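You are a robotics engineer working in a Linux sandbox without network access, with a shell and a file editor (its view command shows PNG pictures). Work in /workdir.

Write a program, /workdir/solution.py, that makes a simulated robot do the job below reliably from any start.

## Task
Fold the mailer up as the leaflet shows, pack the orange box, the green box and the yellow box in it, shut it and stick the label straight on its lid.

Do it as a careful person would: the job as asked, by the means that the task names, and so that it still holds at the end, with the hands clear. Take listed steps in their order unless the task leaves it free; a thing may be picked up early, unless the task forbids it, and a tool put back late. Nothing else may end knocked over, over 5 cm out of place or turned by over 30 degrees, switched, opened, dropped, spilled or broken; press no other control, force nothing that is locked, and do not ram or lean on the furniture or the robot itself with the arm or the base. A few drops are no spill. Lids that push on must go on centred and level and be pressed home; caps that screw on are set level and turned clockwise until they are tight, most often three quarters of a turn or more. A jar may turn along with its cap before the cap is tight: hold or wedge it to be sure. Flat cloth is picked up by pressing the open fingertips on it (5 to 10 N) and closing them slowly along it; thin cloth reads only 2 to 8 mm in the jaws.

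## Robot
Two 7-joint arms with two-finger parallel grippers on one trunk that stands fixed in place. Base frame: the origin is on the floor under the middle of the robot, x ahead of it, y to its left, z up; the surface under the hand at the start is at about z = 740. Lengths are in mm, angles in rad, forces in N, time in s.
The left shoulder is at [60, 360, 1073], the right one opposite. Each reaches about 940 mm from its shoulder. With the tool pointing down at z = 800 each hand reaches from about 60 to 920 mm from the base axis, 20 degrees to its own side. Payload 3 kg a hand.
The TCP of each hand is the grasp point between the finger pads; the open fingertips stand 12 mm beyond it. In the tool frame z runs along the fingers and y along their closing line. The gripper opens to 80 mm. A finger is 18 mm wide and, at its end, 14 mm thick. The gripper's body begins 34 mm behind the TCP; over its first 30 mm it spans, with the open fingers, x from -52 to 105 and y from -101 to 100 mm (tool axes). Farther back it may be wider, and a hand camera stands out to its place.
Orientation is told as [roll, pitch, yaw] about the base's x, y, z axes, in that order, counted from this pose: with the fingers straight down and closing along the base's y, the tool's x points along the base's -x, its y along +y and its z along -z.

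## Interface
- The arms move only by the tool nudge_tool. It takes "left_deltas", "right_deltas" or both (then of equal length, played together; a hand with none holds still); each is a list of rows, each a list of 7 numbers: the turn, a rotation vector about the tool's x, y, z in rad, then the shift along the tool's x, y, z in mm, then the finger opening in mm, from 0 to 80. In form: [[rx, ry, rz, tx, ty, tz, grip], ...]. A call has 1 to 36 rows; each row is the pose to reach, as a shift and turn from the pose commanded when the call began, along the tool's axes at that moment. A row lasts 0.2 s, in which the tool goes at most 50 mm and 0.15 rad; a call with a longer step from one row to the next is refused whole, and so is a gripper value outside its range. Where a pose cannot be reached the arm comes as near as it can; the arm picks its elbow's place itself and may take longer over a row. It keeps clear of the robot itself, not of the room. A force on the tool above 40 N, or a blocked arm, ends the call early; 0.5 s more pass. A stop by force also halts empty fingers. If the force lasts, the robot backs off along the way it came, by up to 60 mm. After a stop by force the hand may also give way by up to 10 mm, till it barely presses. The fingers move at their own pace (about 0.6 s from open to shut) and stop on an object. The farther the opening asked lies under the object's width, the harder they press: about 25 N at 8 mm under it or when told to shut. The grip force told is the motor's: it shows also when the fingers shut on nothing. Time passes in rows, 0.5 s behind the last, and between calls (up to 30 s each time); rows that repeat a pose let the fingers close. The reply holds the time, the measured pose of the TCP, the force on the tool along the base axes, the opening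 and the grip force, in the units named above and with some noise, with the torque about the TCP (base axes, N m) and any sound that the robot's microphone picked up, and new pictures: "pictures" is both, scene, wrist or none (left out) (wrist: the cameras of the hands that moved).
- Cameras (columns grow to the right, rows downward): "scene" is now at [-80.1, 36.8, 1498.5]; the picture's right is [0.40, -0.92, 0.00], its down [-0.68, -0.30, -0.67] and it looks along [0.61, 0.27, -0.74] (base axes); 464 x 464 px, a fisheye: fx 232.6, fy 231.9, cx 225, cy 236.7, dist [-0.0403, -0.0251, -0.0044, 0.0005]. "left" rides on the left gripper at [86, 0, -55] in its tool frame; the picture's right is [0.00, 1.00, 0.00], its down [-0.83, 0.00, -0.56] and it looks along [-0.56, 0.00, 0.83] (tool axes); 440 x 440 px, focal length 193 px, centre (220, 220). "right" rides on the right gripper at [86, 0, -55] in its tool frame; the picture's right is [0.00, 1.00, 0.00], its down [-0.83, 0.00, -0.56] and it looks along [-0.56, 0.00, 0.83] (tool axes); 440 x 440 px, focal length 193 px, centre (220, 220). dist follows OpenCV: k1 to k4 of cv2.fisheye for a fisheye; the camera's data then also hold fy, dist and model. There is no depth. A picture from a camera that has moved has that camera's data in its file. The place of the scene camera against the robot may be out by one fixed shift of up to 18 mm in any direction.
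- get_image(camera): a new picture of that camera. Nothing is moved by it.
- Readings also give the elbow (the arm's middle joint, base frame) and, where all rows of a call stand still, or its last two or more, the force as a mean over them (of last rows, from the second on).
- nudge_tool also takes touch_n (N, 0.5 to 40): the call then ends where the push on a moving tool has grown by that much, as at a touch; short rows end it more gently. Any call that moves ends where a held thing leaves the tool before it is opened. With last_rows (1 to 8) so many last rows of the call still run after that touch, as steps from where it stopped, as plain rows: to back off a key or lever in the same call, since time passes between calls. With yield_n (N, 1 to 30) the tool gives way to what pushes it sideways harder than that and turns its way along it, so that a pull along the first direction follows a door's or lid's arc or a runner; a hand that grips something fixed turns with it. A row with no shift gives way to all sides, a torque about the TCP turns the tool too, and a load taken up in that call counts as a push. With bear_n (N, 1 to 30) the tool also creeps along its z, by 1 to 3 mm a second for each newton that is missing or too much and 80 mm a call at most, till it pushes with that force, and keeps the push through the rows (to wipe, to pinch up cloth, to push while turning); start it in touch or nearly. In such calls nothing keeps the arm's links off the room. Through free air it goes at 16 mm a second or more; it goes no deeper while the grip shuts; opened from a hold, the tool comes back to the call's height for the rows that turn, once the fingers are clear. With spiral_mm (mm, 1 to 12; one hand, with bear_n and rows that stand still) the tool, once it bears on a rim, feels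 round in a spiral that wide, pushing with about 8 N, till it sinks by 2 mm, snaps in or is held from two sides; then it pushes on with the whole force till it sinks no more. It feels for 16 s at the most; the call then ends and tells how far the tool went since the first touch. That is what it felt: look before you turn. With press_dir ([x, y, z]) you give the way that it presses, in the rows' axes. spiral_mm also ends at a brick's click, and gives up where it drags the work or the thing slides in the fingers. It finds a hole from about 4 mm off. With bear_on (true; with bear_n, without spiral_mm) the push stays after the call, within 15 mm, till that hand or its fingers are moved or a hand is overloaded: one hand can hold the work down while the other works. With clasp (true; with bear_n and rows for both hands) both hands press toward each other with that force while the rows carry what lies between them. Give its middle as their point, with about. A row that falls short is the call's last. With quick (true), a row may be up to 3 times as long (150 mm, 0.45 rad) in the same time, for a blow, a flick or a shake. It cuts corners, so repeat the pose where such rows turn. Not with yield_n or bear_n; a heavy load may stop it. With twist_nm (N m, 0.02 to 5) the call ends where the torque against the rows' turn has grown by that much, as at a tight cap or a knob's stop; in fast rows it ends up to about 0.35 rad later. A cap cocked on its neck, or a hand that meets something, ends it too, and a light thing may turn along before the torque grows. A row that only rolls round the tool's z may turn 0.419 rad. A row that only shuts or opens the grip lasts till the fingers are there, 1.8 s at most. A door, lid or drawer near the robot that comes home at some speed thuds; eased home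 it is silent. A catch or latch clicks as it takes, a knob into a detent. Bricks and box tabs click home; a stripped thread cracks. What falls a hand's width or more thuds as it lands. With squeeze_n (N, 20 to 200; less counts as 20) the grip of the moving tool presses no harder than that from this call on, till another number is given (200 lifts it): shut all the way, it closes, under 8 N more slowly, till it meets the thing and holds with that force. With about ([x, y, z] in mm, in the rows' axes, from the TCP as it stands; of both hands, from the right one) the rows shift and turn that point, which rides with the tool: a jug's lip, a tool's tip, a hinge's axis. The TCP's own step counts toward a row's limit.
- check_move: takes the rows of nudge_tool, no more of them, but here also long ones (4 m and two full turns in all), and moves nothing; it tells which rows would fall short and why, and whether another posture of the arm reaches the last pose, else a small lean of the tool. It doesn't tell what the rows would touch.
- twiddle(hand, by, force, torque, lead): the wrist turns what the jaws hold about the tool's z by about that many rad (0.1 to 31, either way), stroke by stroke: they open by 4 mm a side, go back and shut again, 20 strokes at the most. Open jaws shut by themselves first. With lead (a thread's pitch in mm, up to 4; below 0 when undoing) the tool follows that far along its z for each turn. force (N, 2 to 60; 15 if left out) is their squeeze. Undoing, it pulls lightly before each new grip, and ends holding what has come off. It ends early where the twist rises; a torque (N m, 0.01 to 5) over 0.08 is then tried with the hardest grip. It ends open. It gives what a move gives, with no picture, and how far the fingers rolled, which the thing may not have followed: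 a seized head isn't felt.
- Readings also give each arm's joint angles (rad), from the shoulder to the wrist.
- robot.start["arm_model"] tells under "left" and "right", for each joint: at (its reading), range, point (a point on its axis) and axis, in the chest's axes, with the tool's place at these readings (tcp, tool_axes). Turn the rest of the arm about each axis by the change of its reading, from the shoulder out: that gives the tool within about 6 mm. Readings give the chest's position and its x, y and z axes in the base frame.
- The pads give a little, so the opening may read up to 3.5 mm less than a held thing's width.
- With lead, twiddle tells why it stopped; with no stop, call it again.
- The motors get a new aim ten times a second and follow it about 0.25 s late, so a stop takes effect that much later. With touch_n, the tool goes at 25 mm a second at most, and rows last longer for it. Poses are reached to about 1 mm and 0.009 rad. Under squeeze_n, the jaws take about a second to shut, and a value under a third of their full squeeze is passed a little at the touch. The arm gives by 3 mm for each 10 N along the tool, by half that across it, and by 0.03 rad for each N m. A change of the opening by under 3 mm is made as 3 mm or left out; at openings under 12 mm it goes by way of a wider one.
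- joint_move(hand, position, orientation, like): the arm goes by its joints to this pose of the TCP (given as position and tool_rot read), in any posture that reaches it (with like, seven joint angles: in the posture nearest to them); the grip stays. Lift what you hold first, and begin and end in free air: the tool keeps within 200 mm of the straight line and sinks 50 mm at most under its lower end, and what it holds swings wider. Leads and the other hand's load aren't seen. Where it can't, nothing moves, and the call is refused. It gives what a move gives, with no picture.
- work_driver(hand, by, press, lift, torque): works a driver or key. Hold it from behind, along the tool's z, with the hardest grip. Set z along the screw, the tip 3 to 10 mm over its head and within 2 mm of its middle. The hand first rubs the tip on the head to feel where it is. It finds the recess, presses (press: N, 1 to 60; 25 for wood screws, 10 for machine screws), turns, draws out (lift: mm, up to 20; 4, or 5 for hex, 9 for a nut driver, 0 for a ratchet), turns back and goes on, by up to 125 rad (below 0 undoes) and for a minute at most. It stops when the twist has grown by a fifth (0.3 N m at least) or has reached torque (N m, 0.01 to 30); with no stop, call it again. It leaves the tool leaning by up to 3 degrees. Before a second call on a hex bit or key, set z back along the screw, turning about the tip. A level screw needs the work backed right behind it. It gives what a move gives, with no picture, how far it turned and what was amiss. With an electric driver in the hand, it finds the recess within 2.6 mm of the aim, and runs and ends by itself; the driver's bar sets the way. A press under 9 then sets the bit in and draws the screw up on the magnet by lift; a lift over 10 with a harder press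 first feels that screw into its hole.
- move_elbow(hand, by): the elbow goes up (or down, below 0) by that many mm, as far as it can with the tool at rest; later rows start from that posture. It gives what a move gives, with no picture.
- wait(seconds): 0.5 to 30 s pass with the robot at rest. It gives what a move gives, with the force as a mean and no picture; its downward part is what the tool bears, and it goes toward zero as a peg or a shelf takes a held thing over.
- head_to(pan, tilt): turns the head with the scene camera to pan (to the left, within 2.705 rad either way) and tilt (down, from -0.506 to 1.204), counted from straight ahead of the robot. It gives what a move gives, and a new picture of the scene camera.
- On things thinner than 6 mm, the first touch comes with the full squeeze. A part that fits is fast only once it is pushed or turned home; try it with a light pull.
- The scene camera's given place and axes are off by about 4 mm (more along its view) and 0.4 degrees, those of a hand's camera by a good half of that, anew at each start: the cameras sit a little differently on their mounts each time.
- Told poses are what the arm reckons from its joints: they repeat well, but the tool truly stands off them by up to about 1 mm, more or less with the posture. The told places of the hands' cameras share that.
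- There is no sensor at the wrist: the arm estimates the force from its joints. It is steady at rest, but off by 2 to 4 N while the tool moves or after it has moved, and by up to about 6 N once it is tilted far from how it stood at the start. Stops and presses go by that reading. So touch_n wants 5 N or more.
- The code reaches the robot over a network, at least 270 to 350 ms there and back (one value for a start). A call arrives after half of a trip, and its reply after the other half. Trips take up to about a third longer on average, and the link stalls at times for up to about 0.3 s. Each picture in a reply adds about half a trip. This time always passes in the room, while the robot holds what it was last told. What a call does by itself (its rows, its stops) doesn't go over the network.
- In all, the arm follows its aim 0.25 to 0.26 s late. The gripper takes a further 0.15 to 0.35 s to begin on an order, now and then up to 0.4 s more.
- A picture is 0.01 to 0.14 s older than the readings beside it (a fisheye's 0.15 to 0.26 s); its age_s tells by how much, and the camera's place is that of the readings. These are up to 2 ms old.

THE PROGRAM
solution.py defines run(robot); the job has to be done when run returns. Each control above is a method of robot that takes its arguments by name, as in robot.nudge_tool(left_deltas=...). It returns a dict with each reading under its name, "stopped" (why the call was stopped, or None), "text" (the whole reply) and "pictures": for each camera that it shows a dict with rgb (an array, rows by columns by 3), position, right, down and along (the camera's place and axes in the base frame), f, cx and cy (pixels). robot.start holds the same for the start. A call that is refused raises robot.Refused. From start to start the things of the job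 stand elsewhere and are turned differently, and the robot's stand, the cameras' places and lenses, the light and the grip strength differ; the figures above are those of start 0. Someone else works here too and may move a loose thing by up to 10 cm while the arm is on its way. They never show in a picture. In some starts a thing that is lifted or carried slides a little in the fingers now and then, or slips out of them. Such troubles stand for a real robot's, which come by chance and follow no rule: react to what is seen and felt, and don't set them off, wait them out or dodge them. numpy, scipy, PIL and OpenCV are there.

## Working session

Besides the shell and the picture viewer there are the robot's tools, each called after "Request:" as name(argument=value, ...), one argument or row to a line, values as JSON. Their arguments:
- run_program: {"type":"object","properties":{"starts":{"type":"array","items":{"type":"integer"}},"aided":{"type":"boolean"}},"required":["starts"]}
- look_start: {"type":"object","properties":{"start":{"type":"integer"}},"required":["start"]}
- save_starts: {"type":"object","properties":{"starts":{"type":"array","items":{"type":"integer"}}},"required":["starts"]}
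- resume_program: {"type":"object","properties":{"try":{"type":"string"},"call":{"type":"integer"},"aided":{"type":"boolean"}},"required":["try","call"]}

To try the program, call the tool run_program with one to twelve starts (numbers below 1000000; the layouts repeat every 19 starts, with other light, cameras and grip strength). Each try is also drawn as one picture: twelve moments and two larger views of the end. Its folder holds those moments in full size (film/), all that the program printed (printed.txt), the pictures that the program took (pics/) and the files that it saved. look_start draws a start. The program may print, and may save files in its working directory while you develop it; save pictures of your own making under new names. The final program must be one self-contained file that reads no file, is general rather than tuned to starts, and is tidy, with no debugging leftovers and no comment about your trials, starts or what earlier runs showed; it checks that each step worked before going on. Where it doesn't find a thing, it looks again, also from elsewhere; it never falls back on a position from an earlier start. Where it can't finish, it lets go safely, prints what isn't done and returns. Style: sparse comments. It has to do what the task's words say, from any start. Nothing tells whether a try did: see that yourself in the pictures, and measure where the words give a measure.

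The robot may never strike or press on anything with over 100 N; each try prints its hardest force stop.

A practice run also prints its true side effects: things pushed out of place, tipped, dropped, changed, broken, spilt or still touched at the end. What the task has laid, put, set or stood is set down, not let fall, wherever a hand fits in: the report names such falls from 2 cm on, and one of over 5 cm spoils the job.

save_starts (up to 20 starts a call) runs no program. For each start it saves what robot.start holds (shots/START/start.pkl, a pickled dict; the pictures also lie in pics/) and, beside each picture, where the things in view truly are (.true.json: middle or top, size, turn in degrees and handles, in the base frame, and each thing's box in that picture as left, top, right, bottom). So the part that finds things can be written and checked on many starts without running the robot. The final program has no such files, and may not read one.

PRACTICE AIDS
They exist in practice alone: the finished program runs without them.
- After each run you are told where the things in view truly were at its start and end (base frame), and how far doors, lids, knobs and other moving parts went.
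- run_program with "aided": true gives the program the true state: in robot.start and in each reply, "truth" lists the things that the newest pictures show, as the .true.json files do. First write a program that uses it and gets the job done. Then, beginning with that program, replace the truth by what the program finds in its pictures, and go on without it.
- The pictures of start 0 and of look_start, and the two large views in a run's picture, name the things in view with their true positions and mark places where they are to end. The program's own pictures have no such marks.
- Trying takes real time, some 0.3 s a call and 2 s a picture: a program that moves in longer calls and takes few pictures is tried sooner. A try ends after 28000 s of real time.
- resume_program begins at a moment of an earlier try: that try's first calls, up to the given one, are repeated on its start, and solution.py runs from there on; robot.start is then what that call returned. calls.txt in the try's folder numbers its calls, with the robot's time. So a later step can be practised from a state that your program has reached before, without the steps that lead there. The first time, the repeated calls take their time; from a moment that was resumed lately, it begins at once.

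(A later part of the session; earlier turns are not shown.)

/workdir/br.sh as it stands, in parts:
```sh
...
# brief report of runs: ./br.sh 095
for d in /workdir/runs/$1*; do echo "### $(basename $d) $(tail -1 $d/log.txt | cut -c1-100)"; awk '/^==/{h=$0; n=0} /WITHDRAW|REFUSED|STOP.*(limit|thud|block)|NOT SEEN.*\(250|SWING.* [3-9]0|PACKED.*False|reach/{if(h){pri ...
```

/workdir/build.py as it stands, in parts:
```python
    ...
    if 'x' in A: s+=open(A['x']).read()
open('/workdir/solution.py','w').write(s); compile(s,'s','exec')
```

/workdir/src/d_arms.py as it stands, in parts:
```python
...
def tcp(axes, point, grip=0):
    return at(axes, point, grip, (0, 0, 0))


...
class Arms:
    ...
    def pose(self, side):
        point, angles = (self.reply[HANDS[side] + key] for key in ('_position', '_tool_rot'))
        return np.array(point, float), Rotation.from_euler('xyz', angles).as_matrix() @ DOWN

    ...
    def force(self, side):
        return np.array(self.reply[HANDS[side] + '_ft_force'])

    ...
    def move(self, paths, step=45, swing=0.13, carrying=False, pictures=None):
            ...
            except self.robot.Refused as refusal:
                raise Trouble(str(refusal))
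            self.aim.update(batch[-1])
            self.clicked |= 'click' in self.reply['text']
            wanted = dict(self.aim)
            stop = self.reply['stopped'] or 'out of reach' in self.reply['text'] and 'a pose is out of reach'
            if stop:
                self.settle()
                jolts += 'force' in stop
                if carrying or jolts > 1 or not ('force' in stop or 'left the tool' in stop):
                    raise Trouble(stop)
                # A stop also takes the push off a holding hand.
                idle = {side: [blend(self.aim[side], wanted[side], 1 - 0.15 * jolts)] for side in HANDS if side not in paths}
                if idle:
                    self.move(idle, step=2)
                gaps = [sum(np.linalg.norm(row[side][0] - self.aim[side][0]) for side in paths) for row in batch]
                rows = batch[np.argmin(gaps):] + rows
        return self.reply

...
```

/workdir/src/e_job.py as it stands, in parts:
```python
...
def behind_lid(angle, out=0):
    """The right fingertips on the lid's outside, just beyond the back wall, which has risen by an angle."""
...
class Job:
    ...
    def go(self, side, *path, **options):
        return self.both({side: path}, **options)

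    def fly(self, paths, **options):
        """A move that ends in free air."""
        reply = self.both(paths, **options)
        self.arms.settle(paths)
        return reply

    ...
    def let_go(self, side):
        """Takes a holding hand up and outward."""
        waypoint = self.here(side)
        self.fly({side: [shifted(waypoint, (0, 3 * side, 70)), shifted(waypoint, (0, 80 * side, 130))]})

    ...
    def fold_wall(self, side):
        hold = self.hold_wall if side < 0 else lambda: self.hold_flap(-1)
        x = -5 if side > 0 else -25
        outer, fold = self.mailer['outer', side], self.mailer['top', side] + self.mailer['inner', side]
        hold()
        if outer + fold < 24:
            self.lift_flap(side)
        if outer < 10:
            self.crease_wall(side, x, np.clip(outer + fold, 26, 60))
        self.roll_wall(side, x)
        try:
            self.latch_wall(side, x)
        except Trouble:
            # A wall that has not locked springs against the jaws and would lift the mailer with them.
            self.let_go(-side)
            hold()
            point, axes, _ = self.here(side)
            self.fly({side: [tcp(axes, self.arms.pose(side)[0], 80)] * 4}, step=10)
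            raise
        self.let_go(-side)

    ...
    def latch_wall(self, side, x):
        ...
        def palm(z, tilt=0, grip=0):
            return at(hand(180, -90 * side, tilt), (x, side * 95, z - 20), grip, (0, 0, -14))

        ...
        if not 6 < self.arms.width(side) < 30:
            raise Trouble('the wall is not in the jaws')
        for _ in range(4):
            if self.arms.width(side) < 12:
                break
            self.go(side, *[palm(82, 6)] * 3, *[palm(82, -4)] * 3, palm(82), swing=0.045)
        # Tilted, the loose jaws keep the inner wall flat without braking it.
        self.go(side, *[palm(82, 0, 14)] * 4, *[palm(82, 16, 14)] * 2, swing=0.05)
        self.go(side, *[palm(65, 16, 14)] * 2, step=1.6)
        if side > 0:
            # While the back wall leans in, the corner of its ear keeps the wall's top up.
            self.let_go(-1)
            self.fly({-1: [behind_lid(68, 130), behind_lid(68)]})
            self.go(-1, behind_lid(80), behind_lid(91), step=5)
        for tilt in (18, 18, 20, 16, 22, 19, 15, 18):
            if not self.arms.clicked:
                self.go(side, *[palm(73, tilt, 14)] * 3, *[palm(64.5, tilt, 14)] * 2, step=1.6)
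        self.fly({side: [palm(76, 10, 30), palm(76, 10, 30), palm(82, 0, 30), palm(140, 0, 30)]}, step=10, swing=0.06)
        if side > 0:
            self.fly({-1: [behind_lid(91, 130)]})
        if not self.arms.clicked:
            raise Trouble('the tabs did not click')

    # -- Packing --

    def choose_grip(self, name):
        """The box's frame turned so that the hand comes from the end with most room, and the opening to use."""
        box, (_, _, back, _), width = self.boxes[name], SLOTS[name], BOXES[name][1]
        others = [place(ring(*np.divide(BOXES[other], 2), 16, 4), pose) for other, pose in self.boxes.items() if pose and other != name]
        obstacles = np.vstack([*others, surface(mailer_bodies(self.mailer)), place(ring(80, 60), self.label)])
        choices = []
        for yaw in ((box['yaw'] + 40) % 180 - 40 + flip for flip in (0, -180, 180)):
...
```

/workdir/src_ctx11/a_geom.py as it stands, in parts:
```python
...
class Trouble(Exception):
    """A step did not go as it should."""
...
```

```bash
cd /workdir && python3 - <<'E'
p='src/d_arms.py'; s=open(p).read()
s=s.replace('''                jolts += 'force' in stop
                if carrying or jolts > 1 or not ('force' in stop or 'left the tool' in stop):
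''','''                jolted = 'the force on the tool' in stop
                jolts += jolted
                if carrying or jolts > 1 or not (jolted or 'left the tool' in stop):
''').replace("1 - 0.15 * jolts","1 - 0.15 * jolted")
open(p,'w').write(s)
p='src/e_job.py'; s=open(p).read()
s=s.replace("[tcp(axes, self.arms.pose(side)[0], 80)] * 4}, step=10)","[(point, axes, 80)] * 4})")
old=s[s.index("        self.go(side, *[palm(65, 16, 14)] * 2, step=1.6)"):s.index("    # -- Packing --")]
new='''        z = 65.5
        self.go(side, *[palm(z, 16, 14)] * 2, step=1.6)
        if side > 0:
            # While the back wall leans in, the corner of its ear keeps the wall's top up.
            self.let_go(-1)
            self.fly({-1: [behind_lid(68, 130), behind_lid(68)]})
            self.go(-1, behind_lid(80), behind_lid(91), step=5)
        for tilt, push in ((18, 32), (18, 34), (20, 36), (16, 36), (20, 38), (18, 38), (16, 42), (18, 42)):
            if not self.arms.clicked:
                z -= np.clip((push - np.linalg.norm(self.arms.force(side))) / 2.8, -1, 1.5)
                self.go(side, *[palm(73, tilt, 14)] * 3, *[palm(z, tilt, 14)] * 2, step=1.6)
        self.go(side, palm(76, 10, 14), step=5, swing=0.06)
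        if side > 0:
            self.fly({-1: [behind_lid(91, 130)]})
        if not self.arms.clicked:
            raise Trouble('the tabs did not click')
        self.fly({side: [*[palm(76, 10, 30)] * 2, palm(82, 0, 30), palm(140, 0, 30)]}, step=10, swing=0.06)

'''
s=s.replace(old,new)
open(p,'w').write(s)
E
python3 build.py from=109_start58:8 stop=9
```

```text
resume 109_start58 call 102 fold and lock the left wall
```

Request:
resume_program(
  try="109_start58",
  call=102,
  aided=true,
)

```text
start 58: the program ran to its end; ended at 498 s after 37 calls; force stops 0; side effects: none; picture: runs/112_start58/film.png
truly, at the start (base frame, mm): mailer middle [483.0, 99.0, 741.0], turned -61.0 degrees; orange box middle [537.0, -299.0, 756.0], turned -84.0 degrees; mailer inside top [486.0, 101.0, 743.0], turned -61.0 degrees; green box middle [621.0, -295.0, 756.0], turned -91.0 degrees; yellow box middle [705.0, -290.0, 756.0], turned -85.0 degrees; label middle [591.0, 443.0, 815.0], turned -96.0 degrees; mailer left lid wing middle [597.0, 294.0, 741.0], turned to 0.0 degrees (shut 90.0, open 0.0); mailer left back ear middle [507.0, 254.0, 741.0], turned to 0.0 degrees (shut 90.0, open 0.0); mailer lid middle [652.0, 195.0, 741.0], turned to -0.0 degrees (shut 90.0, open 0.0); mailer back wall middle [568.0, 147.0, 741.0], turned to -0.0 degrees (shut 90.0, open 0.0); service kit board middle [622.0, -295.0, 744.0], turned -87.0 degrees; label feeder middle [617.0, 440.0, 777.0], turned -96.0 degrees; mailer left outer wall middle [417.0, 217.0, 741.0], turned to 0.0 degrees (shut 90.0, open 0.0); mailer left wall top middle [397.0, 252.0, 741.0], turned to 0.0 degrees (shut 90.0, open 0.0); mailer tuck flap middle [733.0, 240.0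, 741.0], turned to -0.0 degrees (shut 90.0, open 0.0); mailer left inner wall middle [378.0, 286.0, 741.0], turned to 0.0 degrees (shut 90.0, open 0.0)
truly, at the end (base frame, mm): mailer middle [474.0, 58.0, 741.0], turned -91.0 degrees; orange box middle [537.0, -299.0, 756.0], turned -84.0 degrees; mailer inside top [478.0, 58.0, 743.0], turned -91.0 degrees; green box middle [621.0, -295.0, 756.0], turned -91.0 degrees; yellow box middle [705.0, -290.0, 756.0], turned -85.0 degrees; label middle [591.0, 443.0, 815.0], turned -96.0 degrees; mailer left lid wing middle [533.0, 172.0, 874.0], turned to 1.2 degrees (shut 90.0, open 0.0); mailer right lid wing middle [520.0, -55.0, 874.0], turned to 23.4 degrees (shut 90.0, open 0.0); mailer tuck flap middle [530.0, 57.0, 967.0], turned to -0.9 degrees (shut 90.0, open 0.0); mailer left wall top middle [475.0, 153.0, 815.0], turned to 89.0 degrees (shut 90.0, open 0.0); mailer lid middle [532.0, 57.0, 874.0], turned to 1.3 degrees (shut 90.0, open 0.0); mailer left outer wall middle [475.0, 156.0, 778.0], turned to 89.6 degrees (shut 90.0, open 0.0); mailer left inner wall middle [475.0, 149.0, 779.0], turned to 90.5 degrees (shut 90.0, open 0.0); mailer right back ear middle [506.0, -39.0, 776.0], turned to 85.9 degrees (shut 90.0, open 0.0); mailer right front ear middle [440.0, -36.0, 776.0], turned to 91.1 degrees (shut 90.0, open 0.0); mailer right inner wall middle [472.0, -156.0, 742.0], turned to 0.2 degrees (shut 90.0, open 0.0)
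truly, parts that move: mailer left lid wing turns from 90 (shut) to 0 (open) degrees: 0 at the start, 0 to 5.9 on the way, 1.2 at the end; mailer left back ear turns from 90 (shut) to 0 (open) degrees: 0 at the start, -19.1 to 147.5 on the way, 89.6 at the end; mailer lid turns from 90 (shut) to 0 (open) degrees: -0 at the start, -1.8 to 10.3 on the way, 1.3 at the end; mailer back wall turns from 90 (shut) to 0 (open) degrees: -0 at the start, -0 to 144.4 on the way, 90.8 at the end; mailer left outer wall turns from 90 (shut) to 0 (open) degrees: 0 at the start, -1.2 to 90.4 on the way, 89.6 at the end; mailer left wall top turns from 90 (shut) to 0 (open) degrees: 0 at the start, -1.1 to 89.4 on the way, 89 at the end; mailer tuck flap turns from 90 (shut) to 0 (open) degrees: -0 at the start, -1.2 to -0 on the way, -0.9 at the end; mailer left inner wall turns from 90 (shut) to 0 (open) degrees: 0 at the start, 0 to 135.7 on the way, 90.5 at the end
stopped before flatten the right wing
```

```bash
cd /workdir && d=$(ls -d runs/* | tail -1); grep -E "latch|SEEN|WITH|let_go|fold_wall" $d/log.txt | cut -c1-150 | sed 's/stopped in //; s/the commanded.*//'; python3 build.py from=109_start58:8 stop=9; python3 - <<'E'
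s=open('/workdir/solution.py').read()
s=s.replace("        z = 65.5\n","        self.nth = getattr(self, 'nth', 0) + 1; z = 65.5 if self.nth > 1 else 72\n").replace("            if not self.arms.clicked:\n                z -=","            if not self.arms.clicked and self.nth > 1:\n                z -=")
open('/workdir/solution.py','w').write(s)
E
```

```text
123 t=452 latch_wall:1141  r[1] e=0.0,0.0,3.5 w=79.9 STOP row 1 (left hand): the held thing left the tool; 
124 t=454 latch_wall:1141  l[1] e=0.1,-0.6,0.1 w=20.1 
125 t=455 latch_wall:1141  r[1] e=-0.0,0.1,3.3 w=79.9 rF=-2,-0,12 
126 t=457 latch_wall:1142  l[6] e=0.1,0.6,-0.4 w=9.2 g=23 rF=-1,-1,12 
127 t=460 latch_wall:1150  l[11] e=-0.0,-2.1,-0.3 w=15.0 g=6 lF=0,-9,0 rF=0,3,11 
128 t=464 latch_wall:1152  l[12] e=0.9,-1.9,11.1 w=15.3 g=5 lF=-6,0,28 rF=1,3,10 
129 t=467 let_go:763  lF=-7,0,30 r[5] e=0.4,-0.2,-0.9 w=79.9 
130 t=472 latch_wall:1156  lF=-7,-0,29 r[22] e=-0.1,0.4,0.8 w=0.0 
131 t=475 latch_wall:1157  lF=-7,1,29 r[9] e=1.6,-0.7,0.2 w=0.0 rF=4,-4,-2 
132 t=478 latch_wall:1161  l[14] e=1.7,-1.8,9.9 w=15.6 g=6 lF=-3,-1,27  heard: click, click
133 t=480 latch_wall:1162  l[3] e=0.1,0.3,-0.0 w=13.9 g=3 STOP row 3 (left hand): the held thing left the tool; 
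134 t=482 latch_wall:1162  r[1] e=-1.0,-0.2,0.3 w=0.0 
135 t=483 latch_wall:1162  l[1] e=0.1,0.3,0.2 w=13.6 
136 t=485 latch_wall:1164  r[3] e=-1.3,0.9,-0.5 w=0.0 
137 t=489 latch_wall:1167  l[11] e=0.1,0.1,0.2 w=29.6 
138 t=491 let_go:763  r[5] e=0.2,-1.1,0.5 w=0.0 
   SEEN (474.7,57.3,-0.9) true (474.0,58.0,-1.0) tilt 0 ov=0.94 F=92/? B=92/91 lFE=85/? lBE=83/? lO=90/90 lT=65/89 lI=104/90 rFE=91/91 rBE=89/86 rW=20
resume 109_start58 call 102 fold and lock the left wall
```

Request:
resume_program(
  try="109_start58",
  call=102,
  aided=true,
)

```text
start 58: the program ran to its end; ended at 574 s after 63 calls; force stops 0; side effects: none; picture: runs/113_start58/film.png
truly, at the start (base frame, mm): mailer middle [483.0, 99.0, 741.0], turned -61.0 degrees; orange box middle [537.0, -299.0, 756.0], turned -84.0 degrees; mailer inside top [486.0, 101.0, 743.0], turned -61.0 degrees; green box middle [621.0, -295.0, 756.0], turned -91.0 degrees; yellow box middle [705.0, -290.0, 756.0], turned -85.0 degrees; label middle [591.0, 443.0, 815.0], turned -96.0 degrees; mailer left lid wing middle [597.0, 294.0, 741.0], turned to 0.0 degrees (shut 90.0, open 0.0); mailer left back ear middle [507.0, 254.0, 741.0], turned to 0.0 degrees (shut 90.0, open 0.0); mailer lid middle [652.0, 195.0, 741.0], turned to -0.0 degrees (shut 90.0, open 0.0); mailer back wall middle [568.0, 147.0, 741.0], turned to -0.0 degrees (shut 90.0, open 0.0); service kit board middle [622.0, -295.0, 744.0], turned -87.0 degrees; label feeder middle [617.0, 440.0, 777.0], turned -96.0 degrees; mailer left outer wall middle [417.0, 217.0, 741.0], turned to 0.0 degrees (shut 90.0, open 0.0); mailer left wall top middle [397.0, 252.0, 741.0], turned to 0.0 degrees (shut 90.0,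 open 0.0); mailer tuck flap middle [733.0, 240.0, 741.0], turned to -0.0 degrees (shut 90.0, open 0.0); mailer left inner wall middle [378.0, 286.0, 741.0], turned to 0.0 degrees (shut 90.0, open 0.0)
truly, at the end (base frame, mm): mailer middle [476.0, 58.0, 742.0], turned -90.0 degrees; orange box middle [537.0, -299.0, 756.0], turned -84.0 degrees; mailer inside top [480.0, 59.0, 743.0], turned -90.0 degrees; green box middle [621.0, -295.0, 756.0], turned -91.0 degrees; yellow box middle [705.0, -290.0, 756.0], turned -85.0 degrees; label middle [591.0, 443.0, 815.0], turned -96.0 degrees; mailer right lid wing middle [523.0, -53.0, 874.0], turned to 23.5 degrees (shut 90.0, open 0.0); mailer tuck flap middle [530.0, 59.0, 967.0], turned to -0.8 degrees (shut 90.0, open 0.0); mailer lid middle [533.0, 59.0, 874.0], turned to 1.4 degrees (shut 90.0, open 0.0); mailer right back ear middle [510.0, -38.0, 776.0], turned to 85.9 degrees (shut 90.0, open 0.0); mailer right front ear middle [443.0, -36.0, 776.0], turned to 91.1 degrees (shut 90.0, open 0.0); mailer right inner wall middle [477.0, -156.0, 743.0], turned to 0.5 degrees (shut 90.0, open 0.0); mailer right wall top middle [477.0, -116.0, 742.0], turned to 0.1 degrees (shut 90.0, open 0.0); mailer right outer wall middle [477.0, -77.0, 742.0], turned to 0.3 degrees (shut 90.0, open 0.0); label feeder middle [617.0, 440.0, 777.0], turned -96.0 degrees; mailer left lid wing middle [533.0, 173.0, 874.0], turned to 0.5 degrees (shut 90.0, open 0.0)
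truly, parts that move: mailer left lid wing turns from 90 (shut) to 0 (open) degrees: 0 at the start, 0 to 1.3 on the way, 0.5 at the end; mailer left back ear turns from 90 (shut) to 0 (open) degrees: 0 at the start, 0 to 90 on the way, 89.6 at the end; mailer lid turns from 90 (shut) to 0 (open) degrees: -0 at the start, -0 to 1.8 on the way, 1.4 at the end; mailer back wall turns from 90 (shut) to 0 (open) degrees: -0 at the start, -0 to 91.1 on the way, 91 at the end; mailer left outer wall turns from 90 (shut) to 0 (open) degrees: 0 at the start, 0 to 90.4 on the way, 89.7 at the end; mailer left wall top turns from 90 (shut) to 0 (open) degrees: 0 at the start, -1.2 to 94.9 on the way, 94.8 at the end; mailer tuck flap turns from 90 (shut) to 0 (open) degrees: -0 at the start, -0.9 to -0 on the way, -0.8 at the end; mailer left inner wall turns from 90 (shut) to 0 (open) degrees: 0 at the start, 0 to 135.4 on the way, 85.5 at the end
stopped before flatten the right wing
```

```bash
cd /workdir && d=$(ls -d runs/* | tail -1); grep -E "latch|SEEN|WITH|let_go|fold_wall|withd" $d/log.txt | cut -c1-150 | sed 's/stopped in //; s/the commanded.*//'
```

```text
125 t=457 latch_wall:1141  lF=1,-4,1 r[1] e=0.0,0.0,3.2 w=79.9 rF=-3,-1,12 
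126 t=459 latch_wall:1142  l[6] e=-0.3,-0.4,-1.0 w=10.5 g=17 lF=0,-5,1 rF=-2,1,11 
127 t=463 latch_wall:1150  l[11] e=0.4,-2.3,0.3 w=15.0 g=5 lF=0,-9,-1 rF=1,4,10 
128 t=466 latch_wall:1152  l[8] e=1.0,-2.4,5.7 w=14.3 g=3 lF=-2,-2,14 rF=1,4,9 
129 t=468 let_go:763  lF=-2,-1,14 r[5] e=-0.0,-0.7,-0.8 w=79.9 
130 t=473 latch_wall:1156  lF=-2,-4,13 r[22] e=0.5,0.3,-0.3 w=0.0 
131 t=476 latch_wall:1157  lF=-2,-1,13 r[9] e=0.2,-0.2,0.8 w=0.0 rF=1,-4,-0 
132 t=477 latch_wall:1162  l[2] e=1.3,0.2,2.1 w=15.0 g=6 lF=-1,-1,4 
133 t=478 latch_wall:1164  lF=-1,1,4 r[3] e=-0.9,0.3,0.7 w=0.0 
134 t=480 let_go:763  r[5] e=0.4,-0.3,0.0 w=0.0 
138 t=492 fold_wall:1081  l[4] e=1.0,-0.7,2.9 w=79.9 rF=-6,-2,25 
   WITHDRAW the tabs did not click attempt:1392 <lambda>:1439 fold_wall:1075 latch_wall:1166
139 t=496 withdraw:782  l[13] e=-1.1,1.3,-2.8 w=79.9 rF=-5,-2,24 
140 t=499 withdraw:782  r[13] e=-0.1,-0.5,-9.3 w=79.9 
   SEEN (476.1,55.4,0.3) true (475.0,56.0,1.0) tilt 0 ov=0.94 F=92/? B=87/86 lFE=74/? lBE=88/87 lO=51/51 lT=49/37 lI=56/76 rFE=91/91 rBE=90/86 rW=19/2
150 t=534 latch_wall:1141  r[1] e=0.0,0.0,3.3 w=79.9 rF=-3,-5,9 
151 t=536 latch_wall:1142  l[6] e=0.9,-0.3,-0.5 w=8.8 g=23 rF=-2,-6,10 
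152 t=539 latch_wall:1150  l[11] e=1.0,-1.8,-0.0 w=15.0 g=3 lF=0,-8,-2 rF=1,-0,9 
153 t=543 latch_wall:1152  l[12] e=1.7,-2.2,9.7 w=15.6 g=4 lF=-6,-2,29 rF=2,-0,8  heard: click, click
154 t=544 let_go:763  lF=-6,-1,27 r[5] e=-1.1,-0.3,-0.2 w=79.9 
155 t=550 latch_wall:1156  lF=-6,1,26 r[22] e=1.7,0.4,0.2 w=0.0 
156 t=552 latch_wall:1157  lF=-6,1,26 r[9] e=-0.0,0.2,0.6 w=0.0 rF=3,-4,0 
157 t=554 latch_wall:1162  l[3] e=1.2,-0.1,-0.4 w=13.9 rF=1,-4,0 STOP row 3 (left hand): the held thing left the tool; 
158 t=555 latch_wall:1162  r[1] e=-0.1,0.2,0.2 w=0.0 rF=1,-4,0 
159 t=556 latch_wall:1162  l[1] e=0.1,-0.2,-0.4 w=13.9 
160 t=558 latch_wall:1164  r[3] e=-0.7,0.1,0.2 w=0.0 
161 t=561 latch_wall:1167  l[11] e=-0.1,-0.4,-0.6 w=29.9 
162 t=563 let_go:763  r[5] e=1.1,0.5,0.1 w=0.0 
   SEEN (476.2,57.4,0.2) true (476.0,58.0,0.0) tilt 0 ov=0.94 F=92/? B=92/91 lFE=86/? lBE=85/? lO=89/90 lT=67/95 lI=103/86 rFE=91/91 rBE=90/86 rW=21/2
```

```bash
cd /workdir && ls && wc -l src/*.py && cat build.py && cat br.sh
```

```text
br.sh
build.py
dev.py
dl.py
exp.py
exp_a.py
exp_b.py
feas.py
feas2.py
final_105.py
jumps.py
kin.py
last.sh
lay.py
lg.sh
lib0.py
lk.py
looks.pkl
lt.sh
lv.sh
mk.sh
mklay.py
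mock.py
mock2.py
mont.py
ovl.py
pics
pv.py
runs
sdf.py
shots
sm.sh
snap.py
solution.py
src
src_ctx11
st.py
start0
summ.py
summ2.py
sweep.py
t.sh
t1.py
t2.py
t_a.py
t_b.py
t_bl.py
t_bl2.py
t_c.py
t_d.py
t_draw.py
t_e.py
t_f.py
t_g.py
t_h.py
t_hm.py
t_i.py
t_route.py
t_sw.py
t_sw2.py
tv.py
v
vis.py
x.py
x1.py
x_latch.py
  115 src/a_geom.py
  200 src/b_pics.py
  133 src/c_find.py
  140 src/d_arms.py
  874 src/e_job.py
 1462 total
"""build.py [stop=N] [from=RUN:STEP] [x=extra.py] | final"""
import sys,glob,pickle,zlib,base64
s=''.join(open(f).read() for f in sorted(glob.glob('/workdir/src/*.py')))
A=dict(a.split('=') for a in sys.argv[1:] if '=' in a)
if 'final' not in sys.argv:
    d=open('/workdir/dev.py').read()
    if 'stop' in A: d=d.replace('STOP = None','STOP = '+A['stop'])
    if 'dense' in A: d=d.replace('DENSE = ()','DENSE = '+repr(A['dense'].split(',')))
    if 'tries' in A: s=s.replace('for _ in range(5):\n            trouble','for _ in range(%s):\n            trouble'%A['tries'])
    if 'split' in A: s=s.replace('batch, rows = rows[:36], rows[36:]','k = %s if any(fr.name in DENSE for fr in traceback.extract_stack()) else 36; batch, rows = rows[:k], rows[k:]'%A['split'])
    if 'keys' in A: d=d.replace('KEYS = ()','KEYS = '+repr(A['keys'].split(',')))
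    if 'from' in A:
        run,i=A['from'].split(':'); run=glob.glob(f'/workdir/runs/{run}*')[0]; st=pickle.load(open(run+'/states.pkl','rb'))[int(i)]
        d=d.replace('STATE = None','STATE = '+repr(base64.b64encode(zlib.compress(pickle.dumps(st))).decode())); print('resume',run.split('/')[-1],'call',st['n'],st['name'])
    s+=d
    if 'x' in A: s+=open(A['x']).read()
open('/workdir/solution.py','w').write(s); compile(s,'s','exec')
#!/bin/bash
# brief report of runs: ./br.sh 095
for d in /workdir/runs/$1*; do echo "### $(basename $d) $(tail -1 $d/log.txt | cut -c1-100)"; awk '/^==/{h=$0; n=0} /WITHDRAW|REFUSED|STOP.*(limit|thud|block)|NOT SEEN.*\(250|SWING.* [3-9]0|PACKED.*False|reach/{if(h){print h; h=""}; print} /overview/{} ' $d/log.txt | sed 's/stopped in row/row/; s/the force on the tool passed its limit at/F/; s/(the readin.*//; s/attempt:[0-9]* //g; s/ go:[0-9]*//; s/ both:[0-9]* move:[0-9]*//; s/<lambda>:[0-9]* //' | cut -c1-${2:-170}; done
```

```bash
cd /workdir && cat src/d_arms.py
```

```text
# ---- The arms ----
# A waypoint is the TCP's place, the tool's axes and the opening of the jaws.

def hand(camera=180, lean=0, tilt=0):
    """Tool axes: fingers down and the camera toward one heading, then the wrist tilted toward another."""
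    return turn(heading(lean + 90), tilt) @ turn(UP, camera - 180) @ DOWN


def at(axes, point, grip=0, spot=(0, 0, 12)):
    """The waypoint that puts a spot of the tool, by default between the fingertips, on a point."""
    return np.array(point, float) - axes @ spot, axes, grip


def tcp(axes, point, grip=0):
    return at(axes, point, grip, (0, 0, 0))


def fingertips(grip):
    return block((-9, 9), (-grip / 2 - 14, -grip / 2, grip / 2, grip / 2 + 14), [12])


def against(axes, point, grip=0, normal=UP, blend=0.2):
    """The waypoint at which the foremost corners of the fingertips touch a surface at a point."""
    corners = fingertips(grip) @ axes.T
    depth = -corners @ normal
    middle = np.average(corners, 0, np.exp((depth - depth.max()) / blend))
    return np.array(point, float) - middle + normal * (depth.max() + middle @ normal), axes, grip


def placed(waypoint, pose):
    point, axes, grip = waypoint
    return place(point, pose), turn(UP, pose['yaw']) @ axes, grip


def shifted(waypoint, by):
    return waypoint[0] + by, *waypoint[1:]


def lean_and_spin(axes):
    """Tool axes as three numbers that blend without winding the wrist the long way round."""
    axis = np.cross(-UP, axes[:, 2])
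    size = np.linalg.norm(axis)
    lean = axis * np.arctan2(size, -axes[2, 2]) / max(size, 1e-12)
    spun = Rotation.from_rotvec(-lean).as_matrix() @ axes @ DOWN
    return np.array([lean[0], lean[1], np.arctan2(spun[1, 0], spun[0, 0])])


def blend(start, end, share):
    a, b, spin = lean_and_spin(start[1]) * (1 - share) + lean_and_spin(end[1]) * share
    axes = Rotation.from_rotvec([a, b, 0]).as_matrix() @ turn(UP, np.degrees(spin)) @ DOWN
    return start[0] + (end[0] - start[0]) * share, axes, end[2]


class Arms:
    """Moves the hands through waypoints of the base frame and keeps track of what they are told."""

    def __init__(self, robot):
        self.robot, self.reply, self.clicked, self.busy = robot, robot.start, False, 1
        self.aim = {side: (*self.pose(side), min(self.width(side), 80.0)) for side in HANDS}

    def pose(self, side):
        point, angles = (self.reply[HANDS[side] + key] for key in ('_position', '_tool_rot'))
        return np.array(point, float), Rotation.from_euler('xyz', angles).as_matrix() @ DOWN

    def width(self, side):
        return self.reply[HANDS[side] + '_width']

    def force(self, side):
        return np.array(self.reply[HANDS[side] + '_ft_force'])

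    def joints(self, side):
        return [float(angle) for angle in self.reply[HANDS[side] + '_joint angles']]

    def settle(self, sides=HANDS):
        """Takes the measured poses as the commanded ones, which they are in free air and after a stop."""
        for side in sides:
            self.aim[side] = (*self.pose(side), self.aim[side][2])

    def rows(self, paths, step, swing):
        rows, last = [], {side: self.aim[side] for side in paths}
        for i in range(max(map(len, paths.values()))):
            goal = {side: path[min(i, len(path) - 1)] for side, path in paths.items()}
            count = 1 + int(max(max(np.linalg.norm(goal[side][0] - last[side][0]) / step,
                                    np.linalg.norm(lean_and_spin(goal[side][1]) - lean_and_spin(last[side][1])) / swing)
                                for side in paths) - 0.001)
            rows += [{side: blend(last[side], goal[side], (j + 1) / count) for side in paths} for j in range(count)]
            last = goal
        return rows

    def move(self, paths, step=45, swing=0.13, carrying=False, pictures=None):
        """Follows a path with one hand or both, by at most step mm and swing rad in a row.

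        Unless a load is carried it goes on after one jolt, and after card has slid in the jaws.
        """
        rows, self.busy, jolts = self.rows(paths, step, swing), min(paths), 0
        while rows:
            batch, rows = rows[:36], rows[36:]
            options = {'pictures': pictures} if pictures and not rows else {}
            for side in paths:
                origin, axes, _ = self.aim[side]
                options[HANDS[side] + '_deltas'] = [
                    [*Rotation.from_matrix(axes.T @ row[side][1]).as_rotvec().tolist(),
                     *((row[side][0] - origin) @ axes).tolist(), float(row[side][2])] for row in batch]
            try:
                self.reply = self.robot.nudge_tool(**options)
            except self.robot.Refused as refusal:
                raise Trouble(str(refusal))
            self.aim.update(batch[-1])
            self.clicked |= 'click' in self.reply['text']
            wanted = dict(self.aim)
            stop = self.reply['stopped'] or 'out of reach' in self.reply['text'] and 'a pose is out of reach'
            if stop:
                self.settle()
                jolted = 'the force on the tool' in stop
                jolts += jolted
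                if carrying or jolts > 1 or not (jolted or 'left the tool' in stop):
                    raise Trouble(stop)
                # A stop also takes the push off a holding hand.
                idle = {side: [blend(self.aim[side], wanted[side], 1 - 0.15 * jolted)] for side in HANDS if side not in paths}
                if idle:
                    self.move(idle, step=2)
                gaps = [sum(np.linalg.norm(row[side][0] - self.aim[side][0]) for side in paths) for row in batch]
                rows = batch[np.argmin(gaps):] + rows
        return self.reply

    def unwind(self, side):
        """Brings an elbow that has swung aside back up; the hand needs plenty of room."""
        name, joints = HANDS[side], self.joints(side)
        like = [joints[0] + joints[2], 0, 0, joints[3], 0, joints[5], joints[6]]
        try:
            self.reply = self.robot.joint_move(hand=name, position=self.reply[name + '_position'],
                                               orientation=self.reply[name + '_tool_rot'], like=like)
        except self.robot.Refused:
            return
        self.settle([side])

    def wait(self, seconds):
        self.reply = self.robot.wait(seconds=seconds)
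```

```bash
cd /workdir && sed -n 1,330p src/e_job.py
```

```text
# ---- The job ----

def flipped(room):
    return [(x0, x1, -y1, -y0, lowest) for x0, x1, y0, y1, lowest in room]


# What a step needs free round the mailer: rectangles (x0, x1, y0, y1) and how low it reaches in them.
FLAPS = [(-63, 63, -249, 249, 0)]
BLANK = FLAPS + [(-135, 250, -152, 152, 0), (250, 322, -85, 85, 0)]
EARS = FLAPS + [(-95, 85, -152, 152, 0), (-95, 110, -152, 152, 30)]
HOLDING = [(-14, 14, 240, 312, 30), (-102, 102, 170, 245, 30)]
LEANING = HOLDING + [(-14, 14, 275, 314, 14)]
CLASPING = [(187, 228, 150, 185, 0), (105, 310, 125, 238, 30)]
LIFTING = [(95, 300, -212, -100, 14), (172, 222, -295, -100, 3), (50, 310, -345, -90, 30), (170, 235, -390, -345, 30)]
SWEEPING = [(-145, 122, 110, 200, 6), (-145, 72, 200, 292, 6), (-225, 157, 152, 282, 30), (-205, 105, 282, 305, 30),
            (-145, 50, 305, 342, 30)]
ROLLING = [(-22, 22, 245, 280, 0), (-102, 102, 225, 298, 30), (-30, 15, 298, 380, 30)]
PINNING = [(-65, 65, 0, 102, 0), (-145, 65, 100, 225, 30), (-75, -10, 225, 298, 30)]
ROOM = {'front': BLANK,
        'wing': BLANK + CLASPING + flipped(CLASPING),
        'back': BLANK + LEANING + LIFTING,
        'right ears': EARS + HOLDING + flipped(SWEEPING),
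        'left ears': EARS + flipped(HOLDING) + SWEEPING,
        'left wall': FLAPS + flipped(LEANING) + ROLLING,
        'right wall': [(-63, 63, -249, 225, 0)] + flipped(ROLLING),
        'pack': [(-100, 160, -170, 105, 0)],
        'lid': PINNING + flipped(PINNING)}
SKIM = 1.0
# A holding hand tilted no more than this keeps its camera above the boxes.
STEEP = 11
SHUT = {'lid': (90, 0), 'back': (90, 0), 'tuck': (89, 0)}
PEELING = patch(-195, -35, -112, 20, -70)
# Each box: its place in the mailer, the hand's sideways tilt there, and the grip's distance from its middle and slant.
SLOTS = {'orange': ((-17, -41, 39.5), 16, 25, 10), 'green': ((-14, 43, 37), -16, 18, 10), 'yellow': ((-12, 1, 43.5), 0, 16, 22)}


def clearance(room, pose, obstacles, offsets=np.zeros((1, 3))):
    """The least gap between rectangles round a pose and the obstacles as high as they, for each shift of the pose."""
    points = local(obstacles - offsets[:, None], dict(pose, z=TABLE))
    least = np.full(len(offsets), 1000.0)
    for x0, x1, y0, y1, lowest in room:
        dx = np.maximum(x0 - points[..., 0], points[..., 0] - x1)
        dy = np.maximum(y0 - points[..., 1], points[..., 1] - y1)
        gaps = np.where((dx > 0) & (dy > 0), np.hypot(dx, dy), np.maximum(dx, dy))
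        least = np.minimum(least, np.where(points[..., 2] > lowest - 3, gaps, 1000).min(1))
    return least


def distance(a, b):
    """How far two poses lie apart, a degree counting as 2 mm; half turns do not count."""
    return np.hypot(a['x'] - b['x'], a['y'] - b['y']) + 2 * abs((a['yaw'] - b['yaw'] + 90) % 180 - 90)


def slide(start, goal):
    """Poses at small steps from one to another."""
    count = int(max(np.hypot(goal['x'] - start['x'], goal['y'] - start['y']) / 8, abs(goal['yaw'] - start['yaw']) / 2)) + 1
    return [{key: start[key] + (goal[key] - start[key]) * (i + 1) / count for key in goal} for i in range(count)]


def at_rim(side, x, crease, length, angle, bite):
    """The fingertip at the rim of a flap that has risen by an angle about a crease at that y."""
    axes = hand(90 * side, 90 * side, np.interp(angle, [8, 50], [0, 20]))
    radius = length - bite
    y, z = crease + radius * cos(angle) + 1.5 * sin(angle), 1.5 + radius * sin(angle) - 1.5 * cos(angle)
    return at(axes, (x, side * y, z), 0, (-9, 0, 12))


def on_wall(side, x, outer, fold, radius):
    """A point on the outside of an inner wall, for an angle of the outer wall and of the fold between them."""
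    inner = outer + fold
    y = 98.5 + 73 * cos(outer) + 6.8 * cos(outer + fold / 4) + radius * cos(inner) + 1.5 * sin(inner)
    z = 1.5 + 73 * sin(outer) + 6.8 * sin(outer + fold / 4) + radius * sin(inner) - 1.5 * cos(inner)
    return np.array([x, side * y, z])


def behind_lid(angle, out=0):
    """The right fingertips on the lid's outside, just beyond the back wall, which has risen by an angle."""
    # Columns: the angle, then the hand's lean, tilt and roll, which keep it off the wing, and the height on the lid.
    stations = np.array([(18, -80, 60, 0, 118), (30, -70, 66, 10, 110), (45, -62, 72, 20, 102), (60, -60, 72, 20, 100),
                         (105, -60, 72, 20, 95), (125, -58, 62, 10, 88), (150, -58, 55, 0, 85)])
    _, lean, tilt, roll, radius = (np.interp(angle, stations[:, 0], column) for column in stations.T)
    axes, normal = hand(lean + 180 + roll, lean, tilt), np.array([sin(angle), 0, -cos(angle)])
    point = np.array([61.5 + radius * cos(angle), -77 - out, 1.5 + radius * sin(angle)]) + 1.5 * normal
    return against(axes, point, 0, normal, 3)


def at_box(name, up, grip):
    """The jaws across one end of a box, in its frame."""
    _, _, back, slant = SLOTS[name]
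    return at(hand(180, 180, slant), (-back, 0, 7 + up), grip)


def hanging(view, name, point, axes):
    """Whether a box has swung down between the pads of a tool at this pose."""
    held, slanted, _ = at_box(name, 0, 0)
    pad = np.array([0, 0, 7])
    body = (box_body(name, dict(x=0, y=0, z=0, yaw=0)) - held) @ slanted - pad
    level, swung = (view.cover([(body @ turn((0, 1, 0), angle).T + pad) @ axes.T + point]) for angle in (0, 60))
    beyond = swung * (1 - cv2.dilate(level, np.ones((13, 13)))) * view.clear
    return (beyond * vivid(view, name)).sum() > 0.15 * beyond.sum()


def knee(lid):
    """The crease of the tuck flap for an angle of the lid."""
    return np.array([62.2 - 119.5 * sin(lid), 0, 74.5 + 119.5 * cos(lid)])


def nip(point, grip=0, tilt=45, lift=0):
    """One corner of the pads at a point, the hand reaching along x; lift shifts it toward the upper jaw."""
    across = np.array([cos(tilt), 0, sin(tilt)])
    return at(turn(across, 40) @ hand(90, 180, tilt), point + lift * across, grip, (-9, 0, 12))


class Job:
    def __init__(self, robot):
        self.robot, self.arms = robot, Arms(robot)
        self.cameras = {name: Camera(name, picture) for name, picture in robot.start['pictures'].items()}
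        self.mailer = dict(dict.fromkeys(list(PANELS)[1:], 0.0), x=500.0, y=0.0, z=TABLE, yaw=0.0)
        self.table = self.board = self.label = None
        self.views = []
        self.boxes = {}

    # -- Moving --

    def both(self, paths, frame=None, **options):
        paths = {side: [placed(waypoint, frame or self.mailer) for waypoint in path] for side, path in paths.items()}
        return self.arms.move(paths, **options)

    def go(self, side, *path, **options):
        return self.both({side: path}, **options)

    def fly(self, paths, **options):
        """A move that ends in free air."""
        reply = self.both(paths, **options)
        self.arms.settle(paths)
        return reply

    def here(self, side, frame=None):
        point, axes, grip = self.arms.aim[side]
        frame = frame or self.mailer
        return local(point, frame), turn(UP, -frame['yaw']) @ axes, grip

    def lifted(self, side, height, frame=None):
        waypoint = self.here(side, frame)
        return shifted(waypoint, max(0, height - waypoint[0][2]) * UP)

    def aside(self, side):
        return [tcp(hand(90 * side, 90 * side, 12), (20, 370 * side, 280), 80)]

    def press(self, side, axes, point, grip, depth, start):
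        """Comes down on a point from a waypoint above it and pushes with about 2.5 N for each mm of depth."""
        self.fly({side: [start, against(axes, point + 25 * UP, grip), against(axes, point + 4 * UP, grip)]})
        self.go(side, against(axes, point - 0.7 * depth * UP, grip), step=1.6)
        more = np.clip((26 - self.arms.force(side)[2]) / 3, 0, 0.3 * depth)
        self.go(side, against(axes, point - (0.7 * depth + more) * UP, grip), step=1.6)

    def hold_flap(self, side, tilt=21):
        axes = hand(90 * side, 90 * side, tilt)
        self.press(side, axes, np.array([0, 190 * side, 3]), 80, 10, tcp(axes, (0, 230 * side, 150), 80))

    def hold_wall(self):
        axes = hand(180, 90, 40)
        self.press(1, axes, np.array([-10, 110.5, 67]), 0, 10, against(axes, (-10, 180, 150)))

    def pin(self, side):
        """Holds the mailer down with a hand that lies low, out of the lid's way."""
        axes = hand(-90 * side, 90 * side, 75)
        self.press(side, axes, np.array([-43, 95.5 * side, 76.5]), 0, 9, against(axes, (-43, 170 * side, 150)))

    def let_go(self, side):
        """Takes a holding hand up and outward."""
        waypoint = self.here(side)
        self.fly({side: [shifted(waypoint, (0, 3 * side, 70)), shifted(waypoint, (0, 80 * side, 130))]})

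    def skim(self, waypoints):
        """Lowers fingertips till they all but touch the table."""
        self.fly({side: [shifted(waypoint, 12 * UP), shifted(waypoint, 4 * UP)] for side, waypoint in waypoints.items()})
        self.both({side: [waypoint] for side, waypoint in waypoints.items()}, step=1)
        if any(self.arms.pose(side)[0][2] - self.arms.aim[side][0][2] > 1.7 for side in waypoints):
            raise Trouble('a finger came down on something')

    def withdraw(self):
        """Lets go of whatever the hands touch and draws them out along their fingers, the holding hand last."""
        for side in (self.arms.busy, -self.arms.busy):
            self.arms.settle()
            point, axes, grip = self.here(side)
            if self.arms.width(side) > grip + 1.5:
                grip = min(80, self.arms.width(side) + 14)
            out = point - 90 * axes[:, 2] + 8 * UP
            if point[2] < 255:
                try:
                    self.go(side, *[(point, axes, grip)] * 3, (out, axes, grip), step=10)
                except Trouble:
                    continue

    # -- Looking --

    def seen(self, reply):
        return [View(self.cameras[name], picture, reply.get(name + '_width')) for name, picture in reply['pictures'].items()]

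    def peek(self, paths, pictures='wrist', **options):
        return self.seen(self.fly({side: [*path, path[-1]] for side, path in paths.items()}, pictures=pictures, **options))

    def overview(self, camera=90, tilt=12, x=20, y=204, z=264):
        frame = dict(self.mailer, yaw=0.0)
        paths = {side: [self.lifted(side, 200, frame), tcp(hand(camera * side, 90 * side, tilt), (x, y * side, z), 80)]
                 for side in HANDS}
        self.views = self.peek(paths, 'both', frame=frame)
        for side in HANDS:
            if abs(self.arms.joints(side)[2]) > 0.8:
                self.fly({side: self.aside(side)})
                self.arms.unwind(side)
        return self.views

    def look(self, expected=()):
        """Finds the mailer again, and the angles of the creases that were to move."""
        guess, moved = {**self.mailer, **dict(expected)}, list(expected)
        for viewpoint in ({}, dict(x=-50, y=250, z=330), dict(x=70, y=250, z=330)):
            views = self.overview(**viewpoint)
            found = find_mailer(views, guess, moved) or find_mailer(views, guess, moved, (250, 350))
            if found:
                self.mailer = found
                return
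            moved = list(PANELS)[1:]
        raise Trouble('the mailer cannot be made out')

    def survey(self):
        """Finds everything; the flat blank, seen from three sides, also shows how the cameras sit."""
        self.robot.head_to(pan=0.0, tilt=0.9)
        self.look()
        views = self.views + self.overview(180, 0, 30, 180, 230) + self.overview(-125, 0, 60, 200, 240)
        self.mailer = fit(views, 'warm', mailer_bodies, self.mailer, dict(x=20, y=20, yaw=5), (6, 4, 3, 2, 2, 1.5), True)
        for viewpoint in (dict(x=-40, y=330, z=330), dict(x=120, y=330, z=330), None):
            self.table = self.table or find_table(views, self.mailer)
            if self.table:
                self.board = self.board or find_board(views, self.table)
                self.label = self.label or find_feeder(views, self.table)
            if self.board and self.label:
                self.boxes = {name: None for name in BOXES}
                return
            if viewpoint:
                views = views + self.overview(180, 0, **viewpoint)
        raise Trouble('the table edge, the board or the label cannot be found')

    # -- Room to work --

    def obstacles(self):
        things = [place(ring(65, 140, 8), self.board), place(ring(60, 59, 0) + (26, 0, 0), self.label),
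                  place(ring(57, 38), self.label)]
        if self.boxes:
            things.append(place(ring(42, 108, 24), self.board))
        things += [place(ring(55, 55, 16), box) for box in self.boxes.values() if box and box['z'] < TABLE + 4]
        return np.vstack(things)

    def gaps(self, room, pose, offsets=np.zeros((1, 3))):
        """How much room a step has at a pose; lying awkwardly for the arms or near the edge counts as a lack of it."""
        obstacles = np.vstack([self.obstacles(), place(PEELING, self.label)]) if room == 'lid' else self.obstacles()
        centres = offsets + (pose['x'], pose['y'], 0)
        gaps = np.minimum(clearance(ROOM[room], pose, obstacles, offsets), local(centres, self.table)[:, 0] - 60)
        if room == 'lid':
            gaps = np.minimum(gaps, (170 - abs(centres[:, 1])) / 4)
        return gaps if room == 'front' else np.minimum(gaps, (95 - abs(centres[:, 0] - 480)) / 4)

    def route(self, goal):
        """The poses on the freest of three ways to a goal, and the least gap along it."""
        start, obstacles = self.mailer, self.obstacles()
        panels = [local(surface([body]), start) for body in mailer_bodies(start)]
        parts = [points[points[:, 2] < 95].T for points in panels if points[:, 2].min() < 95]
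        outline = [(x.min(), x.max(), y.min(), y.max(), z.min() - 3) for x, y, z in parts]
        best = None, -np.inf
        for via in (goal, dict(goal, y=start['y']), dict(goal, x=start['x'])):
            poses = slide(start, via) + slide(via, goal)
            gap = min(clearance(outline, pose, obstacles)[0] for pose in poses[1::2])
            if min(gap, 10) > best[1] + 1:
                best = poses, min(gap, 10)
        return best

    def best_place(self, rooms, depths):
        """A pose square to the table that is free for the first of the rooms, and for as many more as can be."""
        offsets = block(depths, np.arange(-240, 251, 5), [0]) @ turn(UP, self.table['yaw']).T
        gaps = np.array([self.gaps(room, self.table, offsets) for room in rooms])
        centres = offsets + (self.table['x'], self.table['y'], 0)
        worth = 20 * np.minimum(gaps[0], 14) + 10 * np.cumprod(gaps >= 10, 0).sum(0) + 0.2 * np.minimum(gaps[0], 30)
        worth -= 0.02 * abs(centres[:, 1]) + 0.02 * abs(centres[:, 0] - 490)
        worth -= 0.02 * abs(centres[:, 1] - self.mailer['y'])
        for _ in range(8):
            best = worth.argmax()
            goal = dict(self.table, x=centres[best, 0], y=centres[best, 1])
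            if self.route(goal)[1] > -5:
                return goal, gaps[0, best]
            worth[np.linalg.norm(centres - centres[best], axis=1) < 50] = -np.inf
        raise Trouble('the mailer is hemmed in')

    def make_room(self, rooms):
        """Drags the mailer by its front wall if the next step would come too near the other things."""
        for _ in range(3):
            goal, gap = self.best_place(rooms, np.arange(75, 256, 10))
            if self.gaps(rooms[0], self.mailer)[0] > min(8, gap - 3) and abs(self.mailer['yaw'] - goal['yaw']) < 8:
                return
            self.drag(goal)
            self.look()

    def drag(self, goal):
        # Near the body the arm on the mailer's own side cannot bend enough.
        side = -1 if max(goal['y'], self.mailer['y']) > 150 else 1

        def jaws(z, grip, front=90):
            return tcp(hand(90 * side), (-61.5 - 58 * cos(front), 35 * side, z), grip)

        front, ahead = min(self.mailer['front'], 90), max(0, side * (self.mailer['y'] - goal['y']))
        self.fly({side: [jaws(250, 36, front), jaws(100, 36, front)], -side: [shifted(*self.aside(-side), (0, -side * ahead, 0))]})
        self.go(side, jaws(60, 36, front), jaws(60, 36, (front + 90) / 2), *[jaws(60, 0)] * 4, step=10)
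        self.arms.move({side: [placed(jaws(60, 0), pose) for pose in self.route(goal)[0]]})
        self.mailer.update(goal)
        # The card can cling to a pad; a stroke downward wipes it off.
        self.go(side, *[jaws(60, 14)] * 3)
        self.go(side, jaws(52, 14), jaws(52, 30), jaws(52, 30), jaws(75, 30), step=4)
        self.fly({side: [jaws(110, 30), jaws(250, 30)]}, step=25)

    # -- Folding --

    def square_up(self, rooms):
        """Cages the flat blank between two fingers and lays it square, its front wall over the table's edge."""
        goal = self.best_place(rooms, [100])[0]

        def post(side, gap, z):
            axes = hand(90 * side, -90, 20 if side > 0 else 0)
            return at(axes, (-side * (76.3 + gap), side * (152 + gap), z), 0, (-9, 0, 12))
```

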